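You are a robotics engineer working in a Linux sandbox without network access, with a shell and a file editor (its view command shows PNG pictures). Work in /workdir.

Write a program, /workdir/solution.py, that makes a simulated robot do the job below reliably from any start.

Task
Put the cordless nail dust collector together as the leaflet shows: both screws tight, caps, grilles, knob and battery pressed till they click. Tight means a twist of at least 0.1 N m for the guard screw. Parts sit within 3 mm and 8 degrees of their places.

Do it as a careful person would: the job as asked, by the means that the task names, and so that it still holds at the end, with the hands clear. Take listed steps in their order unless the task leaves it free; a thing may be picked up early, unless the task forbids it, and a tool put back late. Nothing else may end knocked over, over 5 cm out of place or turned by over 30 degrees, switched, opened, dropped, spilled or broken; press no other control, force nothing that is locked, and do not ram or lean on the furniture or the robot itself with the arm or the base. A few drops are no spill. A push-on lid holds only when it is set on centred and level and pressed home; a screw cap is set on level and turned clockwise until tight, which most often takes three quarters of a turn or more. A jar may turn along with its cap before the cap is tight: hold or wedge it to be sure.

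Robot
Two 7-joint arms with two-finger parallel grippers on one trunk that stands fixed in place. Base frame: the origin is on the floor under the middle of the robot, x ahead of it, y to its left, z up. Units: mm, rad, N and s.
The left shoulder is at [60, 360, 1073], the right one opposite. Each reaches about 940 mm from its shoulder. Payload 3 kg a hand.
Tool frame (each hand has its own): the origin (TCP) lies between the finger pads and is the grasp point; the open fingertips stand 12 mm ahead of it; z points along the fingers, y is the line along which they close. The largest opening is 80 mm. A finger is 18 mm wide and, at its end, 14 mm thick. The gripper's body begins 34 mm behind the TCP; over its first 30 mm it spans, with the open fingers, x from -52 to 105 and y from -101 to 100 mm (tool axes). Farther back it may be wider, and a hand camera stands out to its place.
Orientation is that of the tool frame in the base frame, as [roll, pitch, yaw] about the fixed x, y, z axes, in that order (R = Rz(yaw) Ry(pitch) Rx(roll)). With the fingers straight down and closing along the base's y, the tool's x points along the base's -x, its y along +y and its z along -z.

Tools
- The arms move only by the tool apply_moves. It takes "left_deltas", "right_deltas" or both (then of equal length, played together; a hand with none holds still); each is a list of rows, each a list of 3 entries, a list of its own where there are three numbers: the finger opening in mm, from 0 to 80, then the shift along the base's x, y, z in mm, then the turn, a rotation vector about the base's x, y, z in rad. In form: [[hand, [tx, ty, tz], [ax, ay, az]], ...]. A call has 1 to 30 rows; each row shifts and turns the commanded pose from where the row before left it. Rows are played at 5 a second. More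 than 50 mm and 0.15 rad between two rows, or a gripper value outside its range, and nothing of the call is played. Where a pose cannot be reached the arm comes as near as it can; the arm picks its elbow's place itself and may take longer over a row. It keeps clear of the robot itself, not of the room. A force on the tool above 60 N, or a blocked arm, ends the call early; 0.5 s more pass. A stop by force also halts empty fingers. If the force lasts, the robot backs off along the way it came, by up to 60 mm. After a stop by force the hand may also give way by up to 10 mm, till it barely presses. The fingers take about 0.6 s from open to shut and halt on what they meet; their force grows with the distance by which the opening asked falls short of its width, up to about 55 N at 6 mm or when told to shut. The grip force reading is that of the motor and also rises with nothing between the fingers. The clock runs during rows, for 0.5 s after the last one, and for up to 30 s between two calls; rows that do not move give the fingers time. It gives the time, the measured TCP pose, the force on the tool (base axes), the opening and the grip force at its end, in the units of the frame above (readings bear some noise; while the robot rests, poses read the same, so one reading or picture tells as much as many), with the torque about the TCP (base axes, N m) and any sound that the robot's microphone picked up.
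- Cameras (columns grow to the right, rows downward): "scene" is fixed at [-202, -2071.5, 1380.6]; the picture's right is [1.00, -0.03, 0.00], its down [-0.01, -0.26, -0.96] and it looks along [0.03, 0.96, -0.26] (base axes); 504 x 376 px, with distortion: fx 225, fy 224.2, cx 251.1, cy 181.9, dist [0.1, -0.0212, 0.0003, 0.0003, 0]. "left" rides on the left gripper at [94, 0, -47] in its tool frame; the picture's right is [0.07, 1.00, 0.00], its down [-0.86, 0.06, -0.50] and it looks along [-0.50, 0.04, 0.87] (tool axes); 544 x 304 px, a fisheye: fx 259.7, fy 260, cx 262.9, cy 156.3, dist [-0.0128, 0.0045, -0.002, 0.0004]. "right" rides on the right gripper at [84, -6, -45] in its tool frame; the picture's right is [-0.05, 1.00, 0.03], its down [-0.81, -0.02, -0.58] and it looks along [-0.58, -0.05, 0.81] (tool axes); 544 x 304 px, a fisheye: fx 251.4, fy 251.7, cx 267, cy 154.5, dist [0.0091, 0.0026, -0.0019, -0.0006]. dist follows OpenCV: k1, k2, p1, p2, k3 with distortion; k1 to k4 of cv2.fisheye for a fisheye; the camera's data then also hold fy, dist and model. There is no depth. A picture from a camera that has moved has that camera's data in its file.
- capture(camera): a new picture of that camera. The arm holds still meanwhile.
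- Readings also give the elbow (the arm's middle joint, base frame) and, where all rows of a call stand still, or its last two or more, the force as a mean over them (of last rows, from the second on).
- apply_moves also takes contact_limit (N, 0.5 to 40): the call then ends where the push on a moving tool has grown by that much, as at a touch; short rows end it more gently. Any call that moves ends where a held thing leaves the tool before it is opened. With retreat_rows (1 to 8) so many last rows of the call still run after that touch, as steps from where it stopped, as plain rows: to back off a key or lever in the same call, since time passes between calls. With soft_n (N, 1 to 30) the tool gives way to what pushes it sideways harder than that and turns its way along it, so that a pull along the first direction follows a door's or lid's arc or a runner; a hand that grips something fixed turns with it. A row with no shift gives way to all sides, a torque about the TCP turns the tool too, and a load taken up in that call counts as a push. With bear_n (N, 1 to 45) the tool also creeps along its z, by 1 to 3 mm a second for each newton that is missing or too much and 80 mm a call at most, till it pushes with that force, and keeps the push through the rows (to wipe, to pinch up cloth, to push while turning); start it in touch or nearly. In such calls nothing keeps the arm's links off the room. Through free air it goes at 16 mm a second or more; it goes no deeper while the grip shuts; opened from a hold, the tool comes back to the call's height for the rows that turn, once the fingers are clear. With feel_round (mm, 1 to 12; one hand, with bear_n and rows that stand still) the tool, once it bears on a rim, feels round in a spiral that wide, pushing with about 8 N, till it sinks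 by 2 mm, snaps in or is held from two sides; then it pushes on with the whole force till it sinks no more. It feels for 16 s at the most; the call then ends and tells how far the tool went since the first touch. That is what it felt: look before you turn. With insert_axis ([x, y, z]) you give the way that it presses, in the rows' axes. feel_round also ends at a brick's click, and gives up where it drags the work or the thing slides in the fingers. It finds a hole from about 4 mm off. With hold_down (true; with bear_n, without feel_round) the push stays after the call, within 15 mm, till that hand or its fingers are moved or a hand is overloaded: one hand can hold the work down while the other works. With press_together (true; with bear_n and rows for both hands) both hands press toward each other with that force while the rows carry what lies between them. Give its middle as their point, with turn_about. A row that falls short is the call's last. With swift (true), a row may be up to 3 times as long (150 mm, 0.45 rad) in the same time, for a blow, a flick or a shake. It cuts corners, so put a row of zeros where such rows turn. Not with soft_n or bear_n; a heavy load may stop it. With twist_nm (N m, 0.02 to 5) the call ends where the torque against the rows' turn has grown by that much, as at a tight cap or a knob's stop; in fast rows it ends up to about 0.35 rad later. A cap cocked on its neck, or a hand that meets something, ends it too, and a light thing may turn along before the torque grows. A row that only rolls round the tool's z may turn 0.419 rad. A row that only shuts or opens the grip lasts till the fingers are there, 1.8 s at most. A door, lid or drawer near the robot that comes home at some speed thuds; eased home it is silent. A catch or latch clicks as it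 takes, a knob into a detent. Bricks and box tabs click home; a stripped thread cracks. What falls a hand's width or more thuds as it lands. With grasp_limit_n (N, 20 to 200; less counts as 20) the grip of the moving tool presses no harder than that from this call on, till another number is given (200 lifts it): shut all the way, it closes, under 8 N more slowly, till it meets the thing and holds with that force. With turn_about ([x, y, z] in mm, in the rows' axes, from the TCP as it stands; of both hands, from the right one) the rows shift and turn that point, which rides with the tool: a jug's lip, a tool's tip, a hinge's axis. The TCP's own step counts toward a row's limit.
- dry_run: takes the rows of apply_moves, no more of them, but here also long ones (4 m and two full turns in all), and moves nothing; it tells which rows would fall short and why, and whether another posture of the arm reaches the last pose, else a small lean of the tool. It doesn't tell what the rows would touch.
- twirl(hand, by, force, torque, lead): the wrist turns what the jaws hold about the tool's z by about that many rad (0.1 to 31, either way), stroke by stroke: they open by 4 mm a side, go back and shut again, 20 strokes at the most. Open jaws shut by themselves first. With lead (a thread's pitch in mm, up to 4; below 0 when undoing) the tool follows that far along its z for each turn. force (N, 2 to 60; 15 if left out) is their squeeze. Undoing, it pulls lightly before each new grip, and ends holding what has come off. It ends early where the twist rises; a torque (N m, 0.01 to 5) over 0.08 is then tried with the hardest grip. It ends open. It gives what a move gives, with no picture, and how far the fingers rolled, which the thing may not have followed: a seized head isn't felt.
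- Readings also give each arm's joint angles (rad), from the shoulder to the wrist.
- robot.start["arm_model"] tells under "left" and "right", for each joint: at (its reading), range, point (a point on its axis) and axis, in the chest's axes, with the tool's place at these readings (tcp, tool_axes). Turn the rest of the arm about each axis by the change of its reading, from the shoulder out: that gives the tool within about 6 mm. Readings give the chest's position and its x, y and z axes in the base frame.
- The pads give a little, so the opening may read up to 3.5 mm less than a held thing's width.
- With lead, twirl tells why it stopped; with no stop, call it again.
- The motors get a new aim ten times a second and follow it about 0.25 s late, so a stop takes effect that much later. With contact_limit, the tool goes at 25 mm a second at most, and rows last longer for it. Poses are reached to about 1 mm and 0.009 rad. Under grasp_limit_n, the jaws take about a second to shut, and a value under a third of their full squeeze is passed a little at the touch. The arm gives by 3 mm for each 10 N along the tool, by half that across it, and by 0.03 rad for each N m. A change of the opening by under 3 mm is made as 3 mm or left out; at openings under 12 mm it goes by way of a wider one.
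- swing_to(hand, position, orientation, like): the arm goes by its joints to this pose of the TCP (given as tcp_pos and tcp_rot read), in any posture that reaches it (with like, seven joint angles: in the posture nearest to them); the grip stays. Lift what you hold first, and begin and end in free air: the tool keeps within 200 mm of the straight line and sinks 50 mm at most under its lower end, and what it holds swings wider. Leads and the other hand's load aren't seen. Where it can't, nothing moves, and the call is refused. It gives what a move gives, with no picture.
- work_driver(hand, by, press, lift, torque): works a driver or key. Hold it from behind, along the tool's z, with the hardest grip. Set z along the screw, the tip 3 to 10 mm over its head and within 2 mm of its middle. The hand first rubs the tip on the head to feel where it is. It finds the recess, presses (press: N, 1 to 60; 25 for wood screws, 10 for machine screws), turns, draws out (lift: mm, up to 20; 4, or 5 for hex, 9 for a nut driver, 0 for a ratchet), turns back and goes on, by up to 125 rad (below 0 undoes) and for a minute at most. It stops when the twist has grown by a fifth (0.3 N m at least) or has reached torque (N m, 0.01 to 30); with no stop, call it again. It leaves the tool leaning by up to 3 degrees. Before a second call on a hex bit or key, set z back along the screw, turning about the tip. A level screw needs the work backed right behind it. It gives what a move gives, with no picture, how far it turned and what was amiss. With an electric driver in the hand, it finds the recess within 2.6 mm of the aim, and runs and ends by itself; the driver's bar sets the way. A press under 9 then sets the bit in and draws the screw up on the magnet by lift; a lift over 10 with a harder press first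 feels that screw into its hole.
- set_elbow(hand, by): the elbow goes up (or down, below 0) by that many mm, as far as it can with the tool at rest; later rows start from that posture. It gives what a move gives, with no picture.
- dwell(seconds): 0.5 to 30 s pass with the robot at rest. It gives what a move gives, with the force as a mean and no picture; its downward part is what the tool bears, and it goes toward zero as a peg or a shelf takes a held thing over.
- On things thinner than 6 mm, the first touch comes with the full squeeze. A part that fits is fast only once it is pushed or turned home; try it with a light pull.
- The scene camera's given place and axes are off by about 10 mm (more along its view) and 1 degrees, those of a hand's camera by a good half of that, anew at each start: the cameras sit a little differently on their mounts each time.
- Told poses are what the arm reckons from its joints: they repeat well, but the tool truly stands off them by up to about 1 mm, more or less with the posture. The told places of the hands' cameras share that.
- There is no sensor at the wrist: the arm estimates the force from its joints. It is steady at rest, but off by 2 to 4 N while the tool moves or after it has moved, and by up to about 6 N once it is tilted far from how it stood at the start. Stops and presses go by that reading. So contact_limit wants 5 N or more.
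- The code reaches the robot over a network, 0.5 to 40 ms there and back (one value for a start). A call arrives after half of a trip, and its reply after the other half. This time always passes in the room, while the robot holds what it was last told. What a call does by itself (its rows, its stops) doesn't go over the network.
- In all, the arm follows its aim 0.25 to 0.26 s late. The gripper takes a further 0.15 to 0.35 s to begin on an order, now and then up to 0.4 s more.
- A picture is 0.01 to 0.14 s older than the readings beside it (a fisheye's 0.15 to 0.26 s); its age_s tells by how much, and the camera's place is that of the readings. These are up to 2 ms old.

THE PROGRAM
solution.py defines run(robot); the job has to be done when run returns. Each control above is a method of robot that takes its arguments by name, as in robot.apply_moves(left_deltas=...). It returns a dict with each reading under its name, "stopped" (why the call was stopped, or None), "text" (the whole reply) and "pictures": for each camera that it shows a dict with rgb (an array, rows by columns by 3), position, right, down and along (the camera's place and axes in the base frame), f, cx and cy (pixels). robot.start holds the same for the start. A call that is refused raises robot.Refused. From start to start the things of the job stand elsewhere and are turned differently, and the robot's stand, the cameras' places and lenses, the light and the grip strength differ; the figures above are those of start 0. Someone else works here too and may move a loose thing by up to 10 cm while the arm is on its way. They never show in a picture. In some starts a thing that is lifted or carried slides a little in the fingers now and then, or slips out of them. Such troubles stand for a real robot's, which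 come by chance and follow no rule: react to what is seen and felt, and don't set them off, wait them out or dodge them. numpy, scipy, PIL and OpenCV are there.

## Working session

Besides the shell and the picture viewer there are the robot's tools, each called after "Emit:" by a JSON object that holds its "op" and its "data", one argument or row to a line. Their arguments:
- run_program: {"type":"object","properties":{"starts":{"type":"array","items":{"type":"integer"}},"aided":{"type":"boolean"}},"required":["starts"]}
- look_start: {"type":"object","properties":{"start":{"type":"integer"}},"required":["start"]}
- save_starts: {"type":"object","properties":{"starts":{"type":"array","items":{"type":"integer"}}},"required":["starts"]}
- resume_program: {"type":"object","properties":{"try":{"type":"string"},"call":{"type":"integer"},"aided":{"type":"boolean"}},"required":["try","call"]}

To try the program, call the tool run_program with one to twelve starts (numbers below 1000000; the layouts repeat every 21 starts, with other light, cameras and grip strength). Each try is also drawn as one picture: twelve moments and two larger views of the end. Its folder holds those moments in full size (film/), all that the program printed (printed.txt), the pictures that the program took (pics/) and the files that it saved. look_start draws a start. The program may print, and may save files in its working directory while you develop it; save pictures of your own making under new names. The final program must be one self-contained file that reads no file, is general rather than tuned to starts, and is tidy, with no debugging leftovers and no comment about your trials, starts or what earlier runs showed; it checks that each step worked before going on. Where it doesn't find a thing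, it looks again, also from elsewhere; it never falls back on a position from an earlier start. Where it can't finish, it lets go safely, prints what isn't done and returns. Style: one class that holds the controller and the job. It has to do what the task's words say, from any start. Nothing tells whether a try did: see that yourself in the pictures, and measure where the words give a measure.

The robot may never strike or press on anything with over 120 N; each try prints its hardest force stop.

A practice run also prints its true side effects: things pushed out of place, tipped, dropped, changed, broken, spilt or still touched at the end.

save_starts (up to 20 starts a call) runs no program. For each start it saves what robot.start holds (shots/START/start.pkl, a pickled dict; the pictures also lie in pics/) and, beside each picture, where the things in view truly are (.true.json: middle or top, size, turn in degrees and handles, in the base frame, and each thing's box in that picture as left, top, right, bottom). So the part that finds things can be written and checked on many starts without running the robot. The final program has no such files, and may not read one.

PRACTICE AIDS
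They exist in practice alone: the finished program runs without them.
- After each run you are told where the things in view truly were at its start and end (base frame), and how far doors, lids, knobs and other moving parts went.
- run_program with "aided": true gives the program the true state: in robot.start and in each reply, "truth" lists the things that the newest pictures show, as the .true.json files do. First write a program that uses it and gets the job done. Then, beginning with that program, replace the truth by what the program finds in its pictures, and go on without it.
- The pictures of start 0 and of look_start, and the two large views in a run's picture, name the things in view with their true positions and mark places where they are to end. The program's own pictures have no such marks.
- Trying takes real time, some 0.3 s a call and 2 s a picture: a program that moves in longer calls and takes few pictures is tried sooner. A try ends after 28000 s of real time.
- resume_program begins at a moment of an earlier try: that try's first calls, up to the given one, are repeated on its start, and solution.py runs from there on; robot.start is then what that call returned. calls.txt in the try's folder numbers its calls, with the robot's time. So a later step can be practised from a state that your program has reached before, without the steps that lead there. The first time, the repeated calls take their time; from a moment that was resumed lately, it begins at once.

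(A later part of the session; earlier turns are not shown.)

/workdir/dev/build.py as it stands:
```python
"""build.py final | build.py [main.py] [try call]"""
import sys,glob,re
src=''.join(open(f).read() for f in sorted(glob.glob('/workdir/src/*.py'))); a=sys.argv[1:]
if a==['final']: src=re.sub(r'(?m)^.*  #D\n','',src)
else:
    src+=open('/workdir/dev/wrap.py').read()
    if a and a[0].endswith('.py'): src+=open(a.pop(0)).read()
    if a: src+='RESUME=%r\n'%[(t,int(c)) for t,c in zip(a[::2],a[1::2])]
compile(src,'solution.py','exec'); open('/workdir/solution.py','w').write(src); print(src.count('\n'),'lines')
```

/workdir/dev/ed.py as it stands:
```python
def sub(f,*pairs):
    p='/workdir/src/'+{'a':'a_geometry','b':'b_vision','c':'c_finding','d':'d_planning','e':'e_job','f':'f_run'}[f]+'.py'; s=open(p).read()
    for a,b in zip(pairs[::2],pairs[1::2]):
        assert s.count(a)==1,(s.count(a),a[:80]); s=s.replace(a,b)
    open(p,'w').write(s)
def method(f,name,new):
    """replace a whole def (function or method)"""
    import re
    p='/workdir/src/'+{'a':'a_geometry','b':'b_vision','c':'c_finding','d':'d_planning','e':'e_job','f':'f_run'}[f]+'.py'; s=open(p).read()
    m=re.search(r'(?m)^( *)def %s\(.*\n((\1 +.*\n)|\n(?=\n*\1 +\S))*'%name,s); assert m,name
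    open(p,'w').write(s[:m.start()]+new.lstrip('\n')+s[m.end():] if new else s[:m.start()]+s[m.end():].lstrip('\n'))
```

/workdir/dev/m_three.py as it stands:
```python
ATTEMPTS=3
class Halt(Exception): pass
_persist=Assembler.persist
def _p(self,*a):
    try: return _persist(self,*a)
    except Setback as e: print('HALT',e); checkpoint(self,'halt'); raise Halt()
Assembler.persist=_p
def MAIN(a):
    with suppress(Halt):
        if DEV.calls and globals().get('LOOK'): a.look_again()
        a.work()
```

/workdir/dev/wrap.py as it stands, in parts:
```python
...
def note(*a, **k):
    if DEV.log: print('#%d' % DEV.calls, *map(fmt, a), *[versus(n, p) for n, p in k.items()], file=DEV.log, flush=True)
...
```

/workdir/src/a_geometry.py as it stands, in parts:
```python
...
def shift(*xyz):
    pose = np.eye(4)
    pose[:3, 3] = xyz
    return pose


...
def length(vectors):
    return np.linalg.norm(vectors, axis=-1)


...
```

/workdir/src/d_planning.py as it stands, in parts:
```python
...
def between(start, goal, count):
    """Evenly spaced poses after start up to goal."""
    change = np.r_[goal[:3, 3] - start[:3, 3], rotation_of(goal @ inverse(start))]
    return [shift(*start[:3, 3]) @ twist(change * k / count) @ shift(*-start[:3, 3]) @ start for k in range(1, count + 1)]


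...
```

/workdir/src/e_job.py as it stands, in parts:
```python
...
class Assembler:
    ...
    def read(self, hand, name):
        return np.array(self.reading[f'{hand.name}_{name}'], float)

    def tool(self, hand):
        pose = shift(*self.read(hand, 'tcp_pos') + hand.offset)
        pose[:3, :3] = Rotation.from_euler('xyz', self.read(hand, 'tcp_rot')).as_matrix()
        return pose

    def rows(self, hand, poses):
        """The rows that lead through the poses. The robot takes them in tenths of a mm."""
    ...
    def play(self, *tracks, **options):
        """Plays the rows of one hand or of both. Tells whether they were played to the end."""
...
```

```bash
cd /workdir && grep -n "def together" -A135 src/e_job.py; cat dev/ed.py; cat dev/m_mix.py
```

```text
806:    def together(self, stages, stride, **options):
807-        """Takes both hands straight to each pair of goals in turn."""
808-        tracks = [(hand, []) for hand in self.hands]
809-        for goals in stages:
810-            count = int(max(length((goal - hand.aim)[:3, 3]) for hand, goal in zip(self.hands, goals)) / stride) + 1
811-            for (hand, rows), goal in zip(tracks, goals):
812-                rows += self.rows(hand, between(hand.aim, goal, count))
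813-        self.play(*tracks, **options)
814-
815-    def shove(self, direction, distance):
816-        """Pushes with both hands: one long stride, then short ones that stop short of a hard push. Tells how far they got.
817-
818-        An arm that pushes outward also bears down, so that push is aimed a little upward.
819-        A pull begins briskly, which takes along whatever teeters on the back edge before it falls.
820-        """
821-        starts, outward, pushes = np.array([hand.aim for hand in self.hands]), direction[0] > 0, []
822-
823-        def goals(reach, rise=0):
824-            return shift(*reach * direction + rise * outward * Z) @ starts
825-
826-        if outward:
827-            self.together([goals(9), goals(19, 5.5), goals(distance + 5, 5.5)], 6, contact_limit=40)
828-        else:
829-            self.together([goals(min(55, distance + 2))], 12)
830-        while True:
831-            poses = [[hand.aim for hand in self.hands], [self.tool(hand) for hand in self.hands]]
832-            aimed, gone = ((poses - starts)[..., :3, 3] @ direction).mean(1)
833-            overloaded = len(pushes) and self.reading['stopped']
834-            pushes.append(max(length(self.read(hand, 'ft_force') - hand.unloaded) for hand in self.hands))
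835-            note('shove', *[x for hand, start in zip(self.hands, starts) for x in ((self.tool(hand) - start)[[0, 2], 3], (self.read(hand, 'ft_force') - hand.unloaded).round())])  #D
836-            if overloaded or gone > distance - 1 - 2 * outward or min(pushes[-4:]) > 48 or aimed > distance + 30 or len(pushes) > 60:
837-                return gone
838-            self.together([goals(aimed + min((54 - pushes[-1]) / 4, 7, distance + 2 - gone), .25 * pushes[-1])], 12)
839-
840-    def slide_board(self, distance):
841-        """Pushes the board away from the robot, or toward it, by its two blocks."""
842-        blocks, way = SHAPES['blocks'].solids[::-1], np.sign(distance)
843-        tools = [self.clear_for(lambda other: pushing(self.terrain(other), hand.shoulder, self.board, block, way),
844-                                [carry(self.board, block.hull.mean(0))]).choice for hand, block in zip(self.hands, blocks)]
845-        for hand, tool in zip(self.hands, tools):
846-            hand.opening = 0
847-            self.travel(hand, shift(0, 0, 40) @ tool, alone=hand is self.hands[0])
848-            if self.lower(hand, 40) > 3:
849-                raise Setback('the fingers met something')
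850-        gone = way * max(self.shove(way * self.board[:3, 0], abs(distance) + 7) - 7, 0)
851-        self.housing = self.follow_board(shift(*self.board[:3, 0] * gone)) @ self.housing
852-        for step in (-4 * way * self.board[:3, 0], 50 * Z):
853-            self.together([[shift(*step) @ self.tool(hand) for hand in self.hands]], 15)
854-        reckoned = self.housing
855-        self.find_housing_again([self.look_from(self.hands[1], self.housing @ shift(-100, y, 160) @ DOWN) for y in (-70, 20)])
856-        self.follow_board(self.housing @ inverse(reckoned))
857-        note('slid', gone)  #D
858-        if abs(gone - distance) > 12:
859-            raise Setback('the board does not slide')
860-
861-    def push_board_back(self):
862-        if abs(self.drawn()) > 12:
863-            self.slide_board(self.drawn())
864-
865-    def pick_costs(self, part, terrain, shoulders):
866-        return (picks(part.kind, terrain, shoulders, part.pose)[0] + [grip.cost for grip in GRIPS[part.kind.name]]).min(1)
867-
868-    def before_board(self, distance):
869-        """The parts that the board would push along the table if it were drawn nearer by the distance, or that might roll off it."""
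870-        hulls = [(part, carry(inverse(self.board) @ part.pose, part.kind.form.hull)) for part in self.loose()]
871-        return [part for part, hull in hulls if distance and part.kind is not DRIVER and (
872-            ((hull[:, 0] < -168) & (hull[:, 0] > -185 - distance) & (hull[:, 2] < BOARD - 5)).any()
873-            or part.kind in (REST, SCREW) and self.rides(part) and hull[:, 0].mean() - part.kind.height < -170)]
874-
875-    def draw_board(self):
876-        """Draws the board nearer if parts or seats lie at the end of the arms' reach. Tells how far."""
877-        distances = np.array([d for d in (0, 18, 30, 50, 70, 90, 110, 128) if d + self.drawn() < 130 or not d])
878-        shoulders = [shoulder + (d - 6) * self.board[:3, 0] for d in distances for shoulder in self.shoulders]
879-        costs = np.interp(distances, (0, 90, 130), (0, 3, 9)) + 6 * (distances > 0) + [4 * len(self.before_board(d)) for d in distances]
880-        for part in filter(self.rides, self.loose()):
881-            if length((middle_of(part) - self.shoulders)[:, :2]).min() > 730:
882-                costs += np.minimum(self.pick_costs(part, self.terrain(part), shoulders), 40).reshape(-1, 2).min(1)
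883-        for seat in SCREW.seats + KNOB.seats + BATTERY.seats:
884-            tool = self.housing @ shift(*seat[:2, 3], 30) @ DOWN
885-            efforts = np.reshape([strain(self.terrain(), shoulder, tool[None]) for shoulder in shoulders], (-1, 2)).min(1)
886-            costs += np.minimum(efforts, 5 if seat[0, 3] > 50 else 40)
887-        distance = distances[costs.argmin()]
888-        note('draw', distance, costs, *self.before_board(distance))  #D
889-        if distance:
890-            for part in self.before_board(distance):
891-                self.set_aside(part, carry(self.board, (-90, 310, BOARD)))
892-            self.slide_board(-distance)
893-        return distance
894-
895-    def free_hemmed_parts(self):
896-        """Moves parts away from the housing that the parts put in before them would keep the hand from."""
897-        for part in self.loose():
898-            if part.kind in PARTS[3:] and (np.abs(carry(inverse(self.housing), middle_of(part))[:2]) < (200, 230)).all():
899-                earlier = [(kind.form, self.housing @ seat) for kind in PARTS[:PARTS.index(part.kind)] for seat in kind.seats]
900-                fixed = self.things(*self.parts) + [(SHAPES['board'], self.board)]
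901-                now, later = (self.pick_costs(part, make_terrain(things, self.board[2, 3] + TABLE), self.shoulders).min()
902-                              for things in (fixed, fixed + earlier))
903-                note('hemmed?', part, now, later)  #D
904-                if later > now + 6:
905-                    self.set_aside(part, middle_of(part))
def sub(f,*pairs):
    p='/workdir/src/'+{'a':'a_geometry','b':'b_vision','c':'c_finding','d':'d_planning','e':'e_job','f':'f_run'}[f]+'.py'; s=open(p).read()
    for a,b in zip(pairs[::2],pairs[1::2]):
        assert s.count(a)==1,(s.count(a),a[:80]); s=s.replace(a,b)
    open(p,'w').write(s)
def method(f,name,new):
    """replace a whole def (function or method)"""
    import re
    p='/workdir/src/'+{'a':'a_geometry','b':'b_vision','c':'c_finding','d':'d_planning','e':'e_job','f':'f_run'}[f]+'.py'; s=open(p).read()
    m=re.search(r'(?m)^( *)def %s\(.*\n((\1 +.*\n)|\n(?=\n*\1 +\S))*'%name,s); assert m,name
    open(p,'w').write(s[:m.start()]+new.lstrip('\n')+s[m.end():] if new else s[:m.start()]+s[m.end():].lstrip('\n'))
exec(open('/workdir/dev/m_three.py').read())
N=int(os.getcwd().split('start')[-1].split('/')[0])
_w=Assembler.work_through
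def MAIN(a):
    with suppress(Halt):
        if N in ():
            Assembler.work_through=lambda s,tasks:_w(s,[t for t in tasks if not any(k in t[0] for k in ('fan','cap','filter','grille','battery','knob','rest'))])
            return a.work()
        a.work_through([('s',a.survey),('c',a.count_parts),('d',a.draw_board)])
        for k in range(3):
            d=128-a.drawn()
            if d>15:
                for p in a.before_board(d): a.work_through([('aside',a.set_aside,p,carry(a.board,(-90,310,BOARD)))])
                a.work_through([('draw',lambda:a.slide_board(a.drawn()-128))])
            a.work_through([('back',a.push_board_back)])
        a.work_through([('away',a.park,h) for h in a.hands])
```

```bash
cd /workdir && sed -n 1905,2000p dev/final_061.py; ls tries* 2>/dev/null | tail -20; ls
```

```text
    def follow_board(self, motion):
        for part in filter(self.rides, self.loose()):
            part.pose = motion @ part.pose
        self.board = motion @ self.board
        return motion

    def together(self, goals, stride):
        """Takes both hands straight to their goals in the same time."""
        count = int(max(length((goal - hand.aim)[:3, 3]) for hand, goal in zip(self.hands, goals)) / stride) + 1
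        self.play(*[(hand, self.rows(hand, between(hand.aim, goal, count))) for hand, goal in zip(self.hands, goals)])

    def shove(self, direction, distance):
        """Pushes with both hands, stopping short of a hard push. Tells how far they got.

        An arm that pushes outward also bears down, so that push is aimed a little upward. A pull begins with
        one long stride, which takes along whatever teeters on the back edge before it falls.
        """
        starts, outward, aimed, gone, pushes = [hand.aim for hand in self.hands], direction[0] > 0, 0, 0, [0]
        while gone < distance - 1 and min(pushes[-4:]) < 48 and aimed < distance + 30:
            aimed += min(min((54 - pushes[-1]) / 4, 7) if aimed or outward else 55, distance + 2 - gone)
            self.together(shift(*aimed * direction + .25 * pushes[-1] * outward * Z) @ starts, 12)
            gone = np.mean([(self.tool(hand) - start)[:3, 3] @ direction for hand, start in zip(self.hands, starts)])
            pushes.append(max(length(self.read(hand, 'ft_force') - hand.unloaded) for hand in self.hands))
            if self.reading['stopped']:
                break
        return gone

    def slide_board(self, distance):
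        """Pushes the board away from the robot, or toward it, by its two blocks."""
        blocks, way = SHAPES['blocks'].solids[::-1], np.sign(distance)
        tools = [self.clear_for(lambda other: pushing(self.terrain(other), hand.shoulder, self.board, block, way),
                                [carry(self.board, block.hull.mean(0))]).choice for hand, block in zip(self.hands, blocks)]
        for hand, tool in zip(self.hands, tools):
            hand.opening = 0
            self.travel(hand, shift(0, 0, 40) @ tool, alone=hand is self.hands[0])
            if self.lower(hand, 40) > 3:
                raise Setback('the fingers met something')
        gone = way * max(self.shove(way * self.board[:3, 0], abs(distance) + 7) - 7, 0)
        self.housing = self.follow_board(shift(*self.board[:3, 0] * gone)) @ self.housing
        for step in (-4 * way * self.board[:3, 0], 50 * Z):
            self.together([shift(*step) @ self.tool(hand) for hand in self.hands], 15)
        reckoned = self.housing
        self.find_housing_again([self.look_from(self.hands[1], self.housing @ shift(-100, y, 160) @ DOWN) for y in (-70, 20)])
        self.follow_board(self.housing @ inverse(reckoned))
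        if abs(gone - distance) > 12:
            raise Setback('the board does not slide')

    def push_board_back(self):
        if abs(self.drawn()) > 12:
            self.slide_board(self.drawn())

    def pick_costs(self, part, terrain, shoulders):
        return (picks(part.kind, terrain, shoulders, part.pose)[0] + [grip.cost for grip in GRIPS[part.kind.name]]).min(1)

    def before_board(self, distance):
        """The parts that the board would push along the table if it were drawn nearer by the distance, or that might roll off it."""
        hulls = [(part, carry(inverse(self.board) @ part.pose, part.kind.form.hull)) for part in self.loose()]
        return [part for part, hull in hulls if distance and part.kind is not DRIVER and (
            ((hull[:, 0] < -168) & (hull[:, 0] > -185 - distance) & (hull[:, 2] < BOARD - 5)).any()
            or part.kind in (REST, SCREW) and self.rides(part) and hull[:, 0].mean() - part.kind.height < -170)]

    def draw_board(self):
        """Draws the board nearer if parts or seats lie at the end of the arms' reach. Tells how far."""
        distances = np.array([d for d in (0, 18, 30, 50, 70, 90, 110, 128) if d + self.drawn() < 130 or not d])
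        shoulders = [shoulder + (d - 6) * self.board[:3, 0] for d in distances for shoulder in self.shoulders]
        costs = np.interp(distances, (0, 90, 130), (0, 3, 9)) + 6 * (distances > 0) + [4 * len(self.before_board(d)) for d in distances]
        for part in filter(self.rides, self.loose()):
            if length((middle_of(part) - self.shoulders)[:, :2]).min() > 730:
                costs += np.minimum(self.pick_costs(part, self.terrain(part), shoulders), 40).reshape(-1, 2).min(1)
        for seat in SCREW.seats + KNOB.seats + BATTERY.seats:
            tool = self.housing @ shift(*seat[:2, 3], 30) @ DOWN
            efforts = np.reshape([strain(self.terrain(), shoulder, tool[None]) for shoulder in shoulders], (-1, 2)).min(1)
            costs += np.minimum(efforts, 5 if seat[0, 3] > 50 else 40)
        distance = distances[costs.argmin()]
        if distance:
            for part in self.before_board(distance):
                self.set_aside(part, carry(self.board, (-90, 310, BOARD)))
            self.slide_board(-distance)
        return distance

    def free_hemmed_parts(self):
        """Moves parts away from the housing that the parts put in before them would keep the hand from."""
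        for part in self.loose():
            if part.kind in PARTS[3:] and (np.abs(carry(inverse(self.housing), middle_of(part))[:2]) < (200, 230)).all():
                earlier = [(kind.form, self.housing @ seat) for kind in PARTS[:PARTS.index(part.kind)] for seat in kind.seats]
                fixed = self.things(*self.parts) + [(SHAPES['board'], self.board)]
                now, later = (self.pick_costs(part, make_terrain(things, self.board[2, 3] + TABLE), self.shoulders).min()
                              for things in (fixed, fixed + earlier))
                if later > now + 6:
                    self.set_aside(part, middle_of(part))

    # ------------------------------------------------------------ the job

    def empty_hands(self):
        """Puts whatever a hand holds back where it was taken, or else on a free spot."""
dev
pics
runs
shots
solution.py
src
start0
v
```

```bash
cd /workdir && cat > /tmp/e1.py <<'EOF'
exec(open('/workdir/dev/ed.py').read())
method('e','together','''
    def together(self, goals, stride):
        """Takes both hands straight to their goals in the same time."""
        count = int(max(length((goal - hand.aim)[:3, 3]) for hand, goal in zip(self.hands, goals)) / stride) + 1
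        self.play(*[(hand, self.rows(hand, between(hand.aim, goal, count))) for hand, goal in zip(self.hands, goals)])
''')
method('e','shove','''
    def shove(self, direction, distance):
        """Pushes with both hands, stopping short of a hard push. Tells how far they got.

        An arm that pushes outward also bears down, so that push is aimed a little upward. A pull begins with
        one long stride, which takes along whatever teeters on the back edge before it falls.
        """
        starts, outward, aimed, gone, pushes = [hand.aim for hand in self.hands], direction[0] > 0, 0, 0, [0]
        while gone < distance - 1 and min(pushes[-4:]) < 48 and aimed < distance + 30:
            aimed += min(min((54 - pushes[-1]) / 5, 7) if aimed or outward else 55, distance + 2 - gone)
            self.together(shift(*aimed * direction + min(.25 * pushes[-1], 8) * outward * Z) @ starts, 12)
            gone = np.mean([(self.tool(hand) - start)[:3, 3] @ direction for hand, start in zip(self.hands, starts)])
            pushes.append(max(length(self.read(hand, 'ft_force') - hand.unloaded) for hand in self.hands))
            note('shove', *[x for hand, start in zip(self.hands, starts) for x in ((self.tool(hand) - start)[[0, 2], 3], (self.read(hand, 'ft_force') - hand.unloaded).round())])  #D
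            if self.reading['stopped']:
                break
        return gone
''')
sub('e','self.together([[shift(*step) @ self.tool(hand) for hand in self.hands]], 15)','self.together([shift(*step) @ self.tool(hand) for hand in self.hands], 15)')
EOF
python3 /tmp/e1.py && grep -n "together" src/*.py && grep -n "def work_through" -A75 src/e_job.py; cat dev/m_three.py; python3 dev/build.py dev/m_mix.py
```

```text
src/a_geometry.py:1:"""Puts the cordless nail dust collector together.
src/e_job.py:806:    def together(self, goals, stride):
src/e_job.py:820:            self.together(shift(*aimed * direction + min(.25 * pushes[-1], 8) * outward * Z) @ starts, 12)
src/e_job.py:841:            self.together([shift(*step) @ self.tool(hand) for hand in self.hands], 15)
ATTEMPTS=3
class Halt(Exception): pass
_persist=Assembler.persist
def _p(self,*a):
    try: return _persist(self,*a)
    except Setback as e: print('HALT',e); checkpoint(self,'halt'); raise Halt()
Assembler.persist=_p
def MAIN(a):
    with suppress(Halt):
        if DEV.calls and globals().get('LOOK'): a.look_again()
        a.work()
2169 lines
```

Emit:
{"op": "run_program", "data": {
  "starts": [83,28,52,49],
  "aided": true
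}}

```text
start 83: the program ran to its end; ended at 368 s after 168 calls; force stops 0; side effects: none; picture: runs/063_start83/film.png
truly, at the start (base frame, mm): fan guard middle [846.0, 268.0, 749.0], turned -95.0 degrees; fan wheel middle [721.0, 360.0, 746.0], turned 143.0 degrees; filter cartridge middle [861.0, -244.0, 747.0], turned -84.0 degrees; fan wheel middle [672.0, 190.0, 746.0], turned 52.0 degrees; filter cartridge middle [847.0, -346.0, 747.0], turned 42.0 degrees; wrist rest middle [609.0, 49.0, 754.0], turned 86.0 degrees; hub cap middle [560.0, 42.0, 730.0], turned -137.0 degrees; filter grille middle [832.0, -479.0, 743.0], turned 142.0 degrees; hub cap middle [531.0, 248.0, 730.0], turned 80.0 degrees; guard screw middle [551.0, -28.0, 729.0], turned -169.0 degrees; filter grille middle [728.0, -453.0, 743.0], turned 162.0 degrees; speed knob middle [876.0, -120.0, 745.0], turned -24.0 degrees; battery pack middle [736.0, -344.0, 747.0], turned -78.0 degrees; dust collector housing middle [746.0, -53.0, 764.0], turned -87.0 degrees; dust collector board middle [741.0, -53.0, 739.0], turned -87.0 degrees; cross screwdriver middle [642.0, -349.0, 752.0], turned -87.0 degrees
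truly, at the end (base frame, mm): fan guard middle [850.0, 270.0, 749.0], turned -95.0 degrees; fan wheel middle [725.0, 361.0, 746.0], turned 144.0 degrees; filter cartridge middle [866.0, -243.0, 747.0], turned -84.0 degrees; fan wheel middle [677.0, 191.0, 746.0], turned 52.0 degrees; filter cartridge middle [852.0, -345.0, 747.0], turned 42.0 degrees; wrist rest middle [623.0, 49.0, 753.0], turned 87.0 degrees; hub cap middle [690.0, -387.0, 742.0], turned -76.0 degrees; filter grille middle [837.0, -478.0, 743.0], turned 142.0 degrees; hub cap middle [642.0, -461.0, 745.0], turned -166.0 degrees; guard screw middle [785.0, 339.0, 741.0], turned -40.0 degrees; filter grille middle [733.0, -452.0, 743.0], turned 162.0 degrees; speed knob middle [881.0, -119.0, 745.0], turned -24.0 degrees; battery pack middle [741.0, -343.0, 747.0], turned -77.0 degrees; dust collector housing middle [751.0, -52.0, 764.0], turned -87.0 degrees; dust collector board middle [746.0, -52.0, 739.0], turned -87.0 degrees; cross screwdriver middle [649.0, -348.0, 752.0], turned -79.0 degrees
sim 368 real 608 cpu 95 calls 168 rss 329

start 28: the program ran to its end; ended at 428 s after 192 calls; force stops 0; side effects: none; picture: runs/063_start28/film.png
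truly, at the start (base frame, mm): fan guard middle [829.0, 283.0, 742.0], turned 128.0 degrees; fan wheel middle [688.0, 317.0, 739.0], turned -173.0 degrees; filter cartridge middle [838.0, -253.0, 740.0], turned -109.0 degrees; fan wheel middle [707.0, 224.0, 739.0], turned 7.0 degrees; filter cartridge middle [812.0, -385.0, 740.0], turned -34.0 degrees; wrist rest middle [552.0, 250.0, 741.0], turned 102.0 degrees; hub cap middle [599.0, -27.0, 735.0], turned -106.0 degrees; guard screw middle [587.0, -90.0, 734.0], turned 50.0 degrees; filter grille middle [813.0, -481.0, 735.0], turned -85.0 degrees; hub cap middle [702.0, 88.0, 735.0], turned 120.0 degrees; filter grille middle [692.0, -457.0, 735.0], turned -8.0 degrees; speed knob middle [641.0, -392.0, 738.0], turned 106.0 degrees; battery pack middle [584.0, -210.0, 740.0], turned -180.0 degrees; cross screwdriver middle [602.0, -369.0, 745.0], turned -90.0 degrees; dust collector housing middle [723.0, -80.0, 756.0], turned -90.0 degrees; dust collector board middle [718.0, -80.0, 732.0], turned -90.0 degrees
truly, at the end (base frame, mm): fan guard middle [833.0, 285.0, 742.0], turned 128.0 degrees; fan wheel middle [691.0, 318.0, 739.0], turned -173.0 degrees; filter cartridge middle [845.0, -251.0, 740.0], turned -108.0 degrees; fan wheel middle [711.0, 225.0, 739.0], turned 7.0 degrees; filter cartridge middle [821.0, -383.0, 740.0], turned -34.0 degrees; wrist rest middle [789.0, 129.0, 746.0], turned -15.0 degrees; hub cap middle [605.0, -27.0, 735.0], turned -105.0 degrees; guard screw middle [593.0, -90.0, 734.0], turned 50.0 degrees; filter grille middle [823.0, -479.0, 735.0], turned -84.0 degrees; hub cap middle [707.0, 89.0, 735.0], turned 120.0 degrees; guard screw middle [866.0, -117.0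, 734.0], turned -99.0 degrees; filter grille middle [702.0, -456.0, 735.0], turned -7.0 degrees; speed knob middle [650.0, -392.0, 738.0], turned 107.0 degrees; battery pack middle [591.0, -211.0, 740.0], turned -179.0 degrees; dust collector housing middle [729.0, -78.0, 756.0], turned -90.0 degrees; dust collector board middle [724.0, -78.0, 732.0], turned -90.0 degrees
sim 428 real 709 cpu 139 calls 192 rss 323

start 52: the program ran to its end; ended at 477 s after 200 calls; force stops 2, the hardest at 63 N; side effects: dx board hangs over the edge; picture: runs/063_start52/film.png
truly, at the start (base frame, mm): fan guard middle [864.0, 234.0, 748.0], turned -2.0 degrees; fan wheel middle [589.0, 34.0, 745.0], turned -23.0 degrees; filter cartridge middle [838.0, -265.0, 745.0], turned -94.0 degrees; fan wheel middle [567.0, 305.0, 745.0], turned 55.0 degrees; filter cartridge middle [689.0, -484.0, 745.0], turned -94.0 degrees; wrist rest middle [691.0, 294.0, 753.0], turned 52.0 degrees; hub cap middle [617.0, 124.0, 741.0], turned 72.0 degrees; filter grille middle [871.0, -483.0, 741.0], turned 105.0 degrees; hub cap middle [767.0, 87.0, 741.0], turned -16.0 degrees; guard screw middle [601.0, -121.0, 740.0], turned -59.0 degrees; filter grille middle [581.0, -184.0, 741.0], turned -81.0 degrees; speed knob middle [740.0, -288.0, 744.0], turned 114.0 degrees; battery pack middle [691.0, -383.0, 746.0], turned 0.0 degrees; dust collector housing middle [744.0, -89.0, 762.0], turned -88.0 degrees; dust collector board middle [739.0, -89.0, 738.0], turned -88.0 degrees; cross screwdriver middle [633.0, -382.0, 751.0], turned -88.0 degrees
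truly, at the end (base frame, mm): fan guard middle [785.0, 228.0, 748.0], turned -3.0 degrees; fan wheel middle [505.0, 33.0, 745.0], turned -24.0 degrees; filter cartridge middle [750.0, -269.0, 745.0], turned -95.0 degrees; fan wheel middle [490.0, 305.0, 745.0], turned 54.0 degrees; filter cartridge middle [600.0, -487.0, 745.0], turned -94.0 degrees; wrist rest middle [617.0, 287.0, 751.0], turned 50.0 degrees; hub cap middle [535.0, 123.0, 741.0], turned 70.0 degrees; filter grille middle [782.0, -487.0, 741.0], turned 105.0 degrees; hub cap middle [684.0, 83.0, 741.0], turned -17.0 degrees; guard screw middle [516.0, -123.0, 740.0], turned -19.0 degrees; filter grille middle [494.0, -185.0, 741.0], turned -82.0 degrees; speed knob middle [652.0, -291.0, 744.0], turned 114.0 degrees; battery pack middle [602.0, -385.0, 746.0], turned -1.0 degrees; dust collector housing middle [657.0, -92.0, 762.0], turned -89.0 degrees; dust collector board middle [652.0, -92.0, 738.0], turned -89.0 degrees; cross screwdriver middle [542.0, -384.0, 751.0], turned -88.0 degrees
HALT the board does not slide
sim 477 real 737 cpu 195 calls 200 rss 327

start 49: the program ran to its end; ended at 396 s after 171 calls; force stops 0; side effects: none; picture: runs/063_start49/film.png
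truly, at the start (base frame, mm): fan guard middle [829.0, 283.0, 742.0], turned 128.0 degrees; fan wheel middle [688.0, 317.0, 739.0], turned -173.0 degrees; filter cartridge middle [838.0, -253.0, 740.0], turned -109.0 degrees; fan wheel middle [707.0, 224.0, 739.0], turned 7.0 degrees; filter cartridge middle [812.0, -385.0, 740.0], turned -34.0 degrees; wrist rest middle [552.0, 250.0, 741.0], turned 101.0 degrees; hub cap middle [599.0, -27.0, 735.0], turned -106.0 degrees; guard screw middle [588.0, -90.0, 734.0], turned 50.0 degrees; filter grille middle [813.0, -481.0, 735.0], turned -85.0 degrees; hub cap middle [702.0, 88.0, 735.0], turned 120.0 degrees; filter grille middle [692.0, -457.0, 735.0], turned -8.0 degrees; speed knob middle [641.0, -392.0, 738.0], turned 106.0 degrees; battery pack middle [584.0, -210.0, 740.0], turned -180.0 degrees; cross screwdriver middle [602.0, -369.0, 745.0], turned -90.0 degrees; dust collector housing middle [723.0, -80.0, 756.0], turned -90.0 degrees; dust collector board middle [718.0, -80.0, 732.0], turned -90.0 degrees
truly, at the end (base frame, mm): fan guard middle [831.0, 283.0, 742.0], turned 128.0 degrees; fan wheel middle [689.0, 317.0, 739.0], turned -173.0 degrees; filter cartridge middle [838.0, -253.0, 740.0], turned -109.0 degrees; fan wheel middle [709.0, 223.0, 739.0], turned 7.0 degrees; filter cartridge middle [813.0, -385.0, 740.0], turned -35.0 degrees; wrist rest middle [787.0, 130.0, 747.0], turned 165.0 degrees; hub cap middle [600.0, -27.0, 735.0], turned -106.0 degrees; guard screw middle [589.0, -90.0, 734.0], turned 50.0 degrees; filter grille middle [813.0, -481.0, 735.0], turned -85.0 degrees; hub cap middle [703.0, 88.0, 735.0], turned 120.0 degrees; filter grille middle [692.0, -457.0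, 735.0], turned -8.0 degrees; speed knob middle [641.0, -392.0, 738.0], turned 106.0 degrees; battery pack middle [584.0, -210.0, 740.0], turned -180.0 degrees; dust collector housing middle [724.0, -80.0, 756.0], turned -90.0 degrees; dust collector board middle [719.0, -80.0, 732.0], turned -90.0 degrees; cross screwdriver middle [603.0, -369.0, 745.0], turned -90.0 degrees
sim 396 real 652 cpu 146 calls 171 rss 337
```

```bash
cd /workdir && grep -E "shove|slid|SETB|passed its|draw" runs/063_start52/log.txt | cut -c1-170 | tail -150
```

```text
#43 draw 70 [53.4 54.9 16.2 10.6  9.1  9.1 12.1 14.8]
#49 shove [-47.    0.6] [21. -2. -7.] [-47.2   0.5] [26.  2. -7.]
#50 shove [-51.9   1.1] [22. -1. -5.] [-52.7   0.5] [25.  3. -8.]
#51 shove [-56.5   1.2] [23. -0. -6.] [-56.9   0.9] [27.  3. -7.]
#52 shove [-61.8   1.5] [23. -0. -6.] [-62.9   1. ] [25.  3. -7.]
#53 shove [-67.4   1.6] [24. -0. -4.] [-67.5   1.2] [27.  4. -8.]
#54 shove [-73.7   2.3] [18. -1. -2.] [-74.6   1.7] [22.  3. -5.]
#55 shove [-73.8   2.3] [28. -2. -7.] [-74.7   1.7] [36.  4. -8.]
#56 shove [-81.2   2.4] [21.  1. -4.] [-82.7   2. ] [20.  2. -1.]
#63 slid -74.96
#63 ===== draw
#69 shove [-46.9   0.5] [22.  0. -8.] [-46.2   0.5] [25.  3. -8.]
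#70 shove [-53.5   0.7] [19.  1. -6.] [-53.8   0.8] [20.  2. -6.]
#71 shove [-60.7   1. ] [17.  2. -2.] [-59.3   1.2] [21.  3. -6.]
#72 shove [-60.8   1. ] [26.  1. -6.] [-59.4   1.2] [ 31.   2. -10.]
#73 shove [-65.7   1.4] [22.  2. -5.] [-69.2   1.1] [15.  2. -4.]
#80 slid -60.48
#86 shove [7.1 0.2] [-1. -2.  1.] [ 6.6 -0.3] [-2.  0. -1.]
#87 shove [8.4 0.5] [-15.  -3.   6.] [ 8.4 -0.1] [-16.  -2.   1.]
#88 shove [8.5 0.6] [-29.  -2.  -0.] [8.5 0. ] [-30.  -1.  -2.]
  89 l n1 t216/399 [479.2 148.  751.3] F [-1.  1.  0.] M-0.10 w0.0/26 |stopped in row 1 (right hand): the force on the tool passed its limit at 63 N (the readings are fro
#89 shove [13.3  0.9] [-1. -1. -1.] [12.3  0.6] [-2.  0. -3.]
#96 slid 5.82
#96 SETBACK the board does not slide
#132 shove [6.8 0.4] [ 1. -1.  0.] [6.9 0.1] [-1. -0. -1.]
#133 shove [8.9 0.3] [-11.   0.   3.] [8.1 0.2] [-18.  -0.   2.]
#134 shove [9.  0.4] [-28.   3.  -3.] [8.1 0.3] [-32.  -1.  -1.]
#135 shove [15.   2.2] [-21.   2.  -9.] [12.   1.2] [-33.   1.  -6.]
#136 shove [22.6  3.5] [-13.  -3. -10.] [21.7  2.2] [-15.   0. -13.]
#137 shove [22.7  3.6] [-31.   1.   4.] [21.8  2.2] [-38.  -0.   3.]
#138 shove [22.8  3.6] [-40.   2.   2.] [21.9  2.3] [-43.   0.  -2.]
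#139 shove [31.9  4. ] [-22.  -1.  -5.] [31.6  2.8] [-24.   2.  -6.]
#140 shove [32.  4.] [-39.   3.   6.] [31.7  2.9] [-40.   2.   4.]
#141 shove [32.1  4.1] [-42.   3.   2.] [31.8  2.9] [-47.   2.   3.]
#142 shove [32.2  4.1] [-48.   4.   4.] [31.9  2.9] [-49.   2.   3.]
#143 shove [32.3  4.1] [-47.   4.   4.] [32.   2.9] [-51.   2.   4.]
#144 shove [32.4  4.1] [-50.   4.   5.] [32.1  3. ] [-51.   1.   5.]
#145 shove [32.7  4.1] [-50.   4.   5.] [32.1  2.7] [-51.   1.   5.]
#152 slid 25.40
#152 SETBACK the board does not slide
#188 shove [7.1 0.4] [-1. -0. -0.] [ 7.3 -0.2] [-1. -0. -2.]
#189 shove [8.9 0.5] [-13.   2.   3.] [8.6 0.1] [-16.  -3.   0.]
#190 shove [9.1 0.6] [-28.   2.  -2.] [8.6 0.1] [-31.  -3.  -1.]
#191 shove [18.3  2.4] [-16.   0.  -6.] [17.7  1.5] [-19.  -1. -10.]
#192 shove [18.4  2.5] [-34.   2.   3.] [17.8  1.6] [-38.  -1.   1.]
  193 l n1 t466/728 [520.4 149.2 753.6] F [-5.  2.  2.] M-0.28 w0.0/27 |stopped in row 1 (right hand): the force on the tool passed its limit at 61 N (the readings are fr
#193 shove [23.5  3.2] [-5.  1.  2.] [21.9  2. ] [-7.  1.  3.]
#200 slid 15.70
#200 SETBACK the board does not slide
```

```bash
cd /workdir; grep -E "shove|slid|SETB|passed its|draw" runs/054_start68/log.txt | cut -c1-220 | tail -40
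```

```text
(no output)
```

```bash
cd /workdir && for r in runs/06[01]_start*; do echo $r $(grep -E "^#[0-9]+ draw " $r/log.txt | head -2 | cut -c1-100); done; for s in 83 28 49; do echo == $s; grep -E "shove|slid|SETB|passed its|draw" runs/063_start$s/log.txt | cut -c1-170 | tail -32; done
```

```text
runs/060_start80 #51 draw 70 [ 9.9 11.9 10.7 9.1 9. 9.2 12.2 14.9]
runs/060_start83 #44 draw 110 [ 94.9 108.9 107.5 64.7 32.6 30.9 28.8 29.9] cap cap screw #87 draw 90 [ 94.9 104.9 103.5 60.7 26. 24.4 24.7 25.9] cap screw
runs/060_start84 #43 draw 0 [11.9 18.5 17.6 17.5 18. 18.3 21.2 23.9]
runs/060_start85 #48 draw 90 [53.5 58.8 18.1 14.7 13.8 13.6 16.3 19. ] screw
runs/060_start86 #43 draw 90 [21.1 27.5 26.4 19.2 17.2 17.2 20. 22.4] cap
runs/060_start87 #43 draw 90 [50.5 51.6 50.1 16.6 13.8 13. 15.2 17.9]
runs/060_start88 #43 draw 90 [53.4 56.2 54.3 52.5 52.6 15.6 17.6 20. ] rest
runs/060_start89 #43 draw 90 [105.7 66.9 63.6 57.4 18.9 17.4 19.9 22.5]
runs/061_start28 #43 draw 70 [49.1 29.2 23.9 19.8 18.6 18.9 21.9 24.6] rest
runs/061_start62 #44 draw 110 [ 95. 108.9 107.5 64.7 62.3 62.2 28.6 29.8] cap cap screw
runs/061_start80 #51 draw 70 [ 9.9 11.8 10.7 9. 9. 9.2 12.1 14.8]
runs/061_start83 #44 draw 110 [ 94.9 108.9 107.5 64.7 32.6 30.9 28.8 29.9] cap cap screw
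runs/061_start84 #43 draw 0 [11. 17.6 16.7 16.6 17.1 17.4 20.3 23. ]
runs/061_start88 #43 draw 90 [53.4 56.2 54.3 52.5 52.6 15.6 17.6 20. ] rest
== 83
#120 shove [-25.1   1.1] [11. -1. -1.] [-25.1   1.5] [12.  2. -4.]
#121 shove [-26.7   1.9] [18. -1. -2.] [-26.3   1.8] [18.  2. -4.]
#128 slid -19.54
#134 shove [7.  0.1] [-1.  0.  1.] [6.9 0.2] [-1. -0.  0.]
#135 shove [8.2 0.2] [-16.  -1.   4.] [8.1 0. ] [-18.  -3.   5.]
#136 shove [15.2  1.8] [-15.  -2.  -2.] [16.1  1.7] [-13.  -2.   0.]
#137 shove [22.2  2.5] [-11.  -4.  -1.] [23.   2.4] [-13.  -1.  -1.]
#138 shove [22.4  2.6] [-30.  -2.   6.] [23.2  2.5] [-34.  -3.   8.]
#139 shove [33.5  4.3] [-11.  -0.  -6.] [33.3  4.4] [-13.  -1.  -4.]
#140 shove [33.6  4. ] [-31.  -1.  10.] [33.4  4.2] [-36.  -4.  13.]
#141 shove [43.4  4.9] [-11.  -1.  -5.] [43.4  5.2] [-14.   2.  -1.]
#142 shove [43.5  4.5] [-31.   0.   9.] [43.5  4.7] [-37.  -2.  16.]
#143 shove [52.   4.6] [-14.  -2.  -5.] [52.3  5.1] [-17.   0.   1.]
#144 shove [52.1  4.4] [-36.   1.  10.] [52.4  4.9] [-38.  -3.  15.]
#145 shove [62.7  5. ] [-13.  -2.  -4.] [61.8  5.6] [-17.   0.   0.]
#146 shove [62.8  4.6] [-31.   1.   9.] [61.9  5.6] [-41.  -3.  14.]
#147 shove [71.9  5.2] [-11.  -2.  -2.] [71.5  6.2] [-16.  -0.   1.]
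#148 shove [72.   4.7] [-30.   0.  11.] [71.5  5.3] [-36.  -2.  14.]
#149 shove [82.5  5.4] [-10.   0.  -2.] [81.8  5.7] [-16.   0.  -0.]
#150 shove [82.6  5.1] [-29.   0.  10.] [81.8  5.2] [-37.  -3.  15.]
#151 shove [90.2  6. ] [-18.  -2.   1.] [91.8  5.7] [-13.  -1.   1.]
#152 shove [90.4  5.5] [-35.  -2.  12.] [91.9  5.7] [-38.  -4.  14.]
#153 shove [101.5   5.6] [-10.  -3.  -1.] [101.6   6.1] [-16.  -2.   2.]
#154 shove [101.6   4.8] [-30.  -1.  11.] [102.   5.] [-38.  -4.  14.]
#155 shove [111.    5.6] [-12.  -2.  -2.] [111.    5.7] [-15.  -1.  -0.]
#156 shove [111.3   4.7] [-32.   0.  14.] [111.1   5.4] [-39.  -4.  14.]
#157 shove [119.2   5. ] [-16.  -2.  -2.] [121.2   5.5] [-13.  -1.  -1.]
#158 shove [119.3   4.6] [-36.   1.  12.] [121.3   5.4] [-36.  -2.  13.]
#159 shove [128.1   4.6] [-18.  -3.  -3.] [129.    5.6] [-20.  -1.   2.]
#160 shove [128.2   4.7] [-33.  -0.   9.] [129.1   5.7] [-38.  -3.  14.]
#161 shove [138.1   5.2] [-12.  -0.  -4.] [138.   6.] [-16.  -2.   2.]
#168 slid 131.31
== 28
#115 shove [60.2  4.5] [-39.   2.   3.] [59.1  4.8] [-47.  -0.   9.]
#116 shove [60.3  4.5] [-42.   2.   4.] [59.2  4.8] [-49.   0.   8.]
#117 shove [60.4  4.5] [-44.   2.   4.] [59.3  4.8] [-51.   0.   9.]
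#118 shove [60.4  4.5] [-44.   2.   4.] [59.3  4.8] [-51.   0.   9.]
#119 shove [60.5  4.5] [-46.   3.   5.] [59.4  4.8] [-52.   0.  10.]
#126 slid 52.95
#126 SETBACK the board does not slide
#162 shove [ 7.2 -0.3] [ 1. -1.  0.] [7.7 0.6] [ 0. -0. -1.]
#163 shove [ 8.8 -0.2] [-11.  -2.   4.] [9.2 0.6] [-16.  -3.   4.]
#164 shove [ 8.9 -0.1] [-27.  -2.   1.] [9.3 0.7] [-30.  -2.   2.]
#165 shove [15.6  0.8] [-22.  -1.  -6.] [16.6  1.3] [-23.  -2.  -6.]
#166 shove [15.7  0.9] [-36.   0.   1.] [16.7  1.3] [-40.  -1.   1.]
#167 shove [26.4  2. ] [-16.  -1.  -7.] [26.2  1.4] [-19.  -2.  -9.]
#168 shove [26.5  2. ] [-34.   1.   3.] [26.3  1.4] [-39.  -2.   3.]
#169 shove [36.1  3. ] [-18.  -1.  -2.] [36.5  1.9] [-18.  -2.  -6.]
#170 shove [36.2  3. ] [-36.   2.   9.] [36.6  2. ] [-39.  -3.   5.]
#171 shove [44.5  3.5] [-22.  -2.  -1.] [46.1  2. ] [-20.  -0.  -5.]
#172 shove [44.6  3.5] [-39.   1.   8.] [46.2  2.1] [-38.  -2.   3.]
#173 shove [53.6  3.4] [-22.  -1.  -2.] [55.1  2.4] [-21.   1.  -4.]
#174 shove [53.8  3.4] [-38.   2.   9.] [55.2  2.4] [-40.  -1.   6.]
#175 shove [61.1  3.6] [-22.  -2.   0.] [62.3  2.5] [-25.  -1.   1.]
#176 shove [62.1  3.6] [-37.   2.   6.] [63.6  2.4] [-39.  -2.   4.]
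#177 shove [70.4  3.7] [-23.  -1.  -3.] [71.2  2.5] [-21.  -0.  -5.]
#178 shove [70.5  3.7] [-41.   3.  10.] [71.3  2.6] [-46.  -2.   9.]
#179 shove [70.6  3.8] [-45.   1.   7.] [71.4  2.6] [-47.  -2.   5.]
#180 shove [81.9  3.7] [-17.  -0.  -3.] [81.9  3.4] [-21.  -1.  -2.]
#181 shove [81.9  3.7] [-28.   2.   4.] [82.   3.4] [-36.  -3.   7.]
#182 shove [82.1  3.8] [-37.   3.   4.] [82.1  3.5] [-42.  -3.   2.]
#183 shove [82.2  3.8] [-42.   4.   5.] [82.2  3.5] [-48.  -3.   4.]
#184 shove [82.3  3.9] [-45.   4.   6.] [82.3  3.5] [-50.  -3.   5.]
#185 shove [90.6  4. ] [-26.   1.  -0.] [92.6  3.3] [-25.  -1.  -4.]
#192 slid 84.60
== 49
#123 shove [-57.    1.7] [12. -1. -2.] [-56.1   2.4] [15.  3. -2.]
#124 shove [-63.7   2.2] [12.  1.  1.] [-62.3   2.7] [17.  0. -4.]
#125 shove [-69.1   2.4] [17.  1. -0.] [-68.4   2.7] [18.  2. -2.]
#132 slid -61.76
#138 shove [ 6.9 -0.3] [-0.  0.  1.] [6.8 0.2] [0. 1. 1.]
#139 shove [7.9 0.2] [-16.  -0.   5.] [ 8.  -0.1] [-16.  -1.   3.]
#140 shove [17.   2.1] [-8. -0. -1.] [15.1  1.3] [-14.   3.  -1.]
#141 shove [17.1  2.2] [-27.   2.   7.] [15.2  1.4] [-32.   1.   7.]
#142 shove [25.4  3.6] [-14.  -1.  -3.] [25.5  3.9] [-15.   1.  -4.]
#143 shove [25.5  3.4] [-34.   2.  12.] [25.5  3.1] [-35.  -0.  11.]
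#144 shove [36.4  4.8] [-14.  -2.  -2.] [36.1  4.9] [-16.   1.  -1.]
#145 shove [36.4  4.2] [-32.   0.  12.] [36.2  3.1] [-36.  -1.  12.]
#146 shove [47.3  5.1] [-12.  -1.  -4.] [46.8  4.3] [-14.  -0.  -2.]
#147 shove [47.4  3.9] [-35.   1.  14.] [46.8  2.9] [-32.  -0.  12.]
#148 shove [58.   5.2] [-12.  -2.  -3.] [57.5  4.4] [-15.   1.  -0.]
#149 shove [58.   4.5] [-30.  -0.   9.] [57.5  2.7] [-35.  -1.  13.]
#150 shove [68.3  5.4] [-12.  -1.  -3.] [67.   4.9] [-16.   1.  -1.]
#151 shove [68.4  4.4] [-29.   1.   9.] [67.   2.8] [-38.  -1.  12.]
#152 shove [77.6  5.4] [-12.  -1.  -2.] [77.   4.4] [-17.   1.  -1.]
#153 shove [77.6  4.6] [-31.   1.   8.] [77.2  3.3] [-38.  -1.  11.]
#154 shove [86.5  5. ] [-16.  -1.  -3.] [85.6  4.1] [-18.   0.  -1.]
#155 shove [86.5  4.2] [-35.   1.   9.] [85.7  3.4] [-41.  -1.  13.]
#156 shove [96.4  5.3] [-13.  -0.  -2.] [96.   4.1] [-16.  -0.  -2.]
#157 shove [96.5  4.3] [-32.   2.  11.] [95.9  3.7] [-38.  -2.  12.]
#158 shove [106.1   4.8] [-14.  -2.  -3.] [105.5   4. ] [-13.   1.  -3.]
#159 shove [106.2   3.9] [-34.  -0.  11.] [105.7   2.7] [-36.   0.  12.]
#160 shove [115.2   4.5] [-15.  -2.  -3.] [115.1   3.4] [-18.   1.  -1.]
#161 shove [115.3   4.3] [-35.   2.  10.] [115.2   3.4] [-37.   1.  12.]
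#162 shove [125.8   4.6] [-13.  -1.  -4.] [125.1   4.1] [-18.   1.   0.]
#163 shove [125.9   4.1] [-35.   1.   9.] [125.2   3.6] [-38.   0.  12.]
#164 shove [136.1   5.3] [-13.  -0.  -4.] [135.2   4.3] [-18.   2.  -0.]
#171 slid 128.69
```

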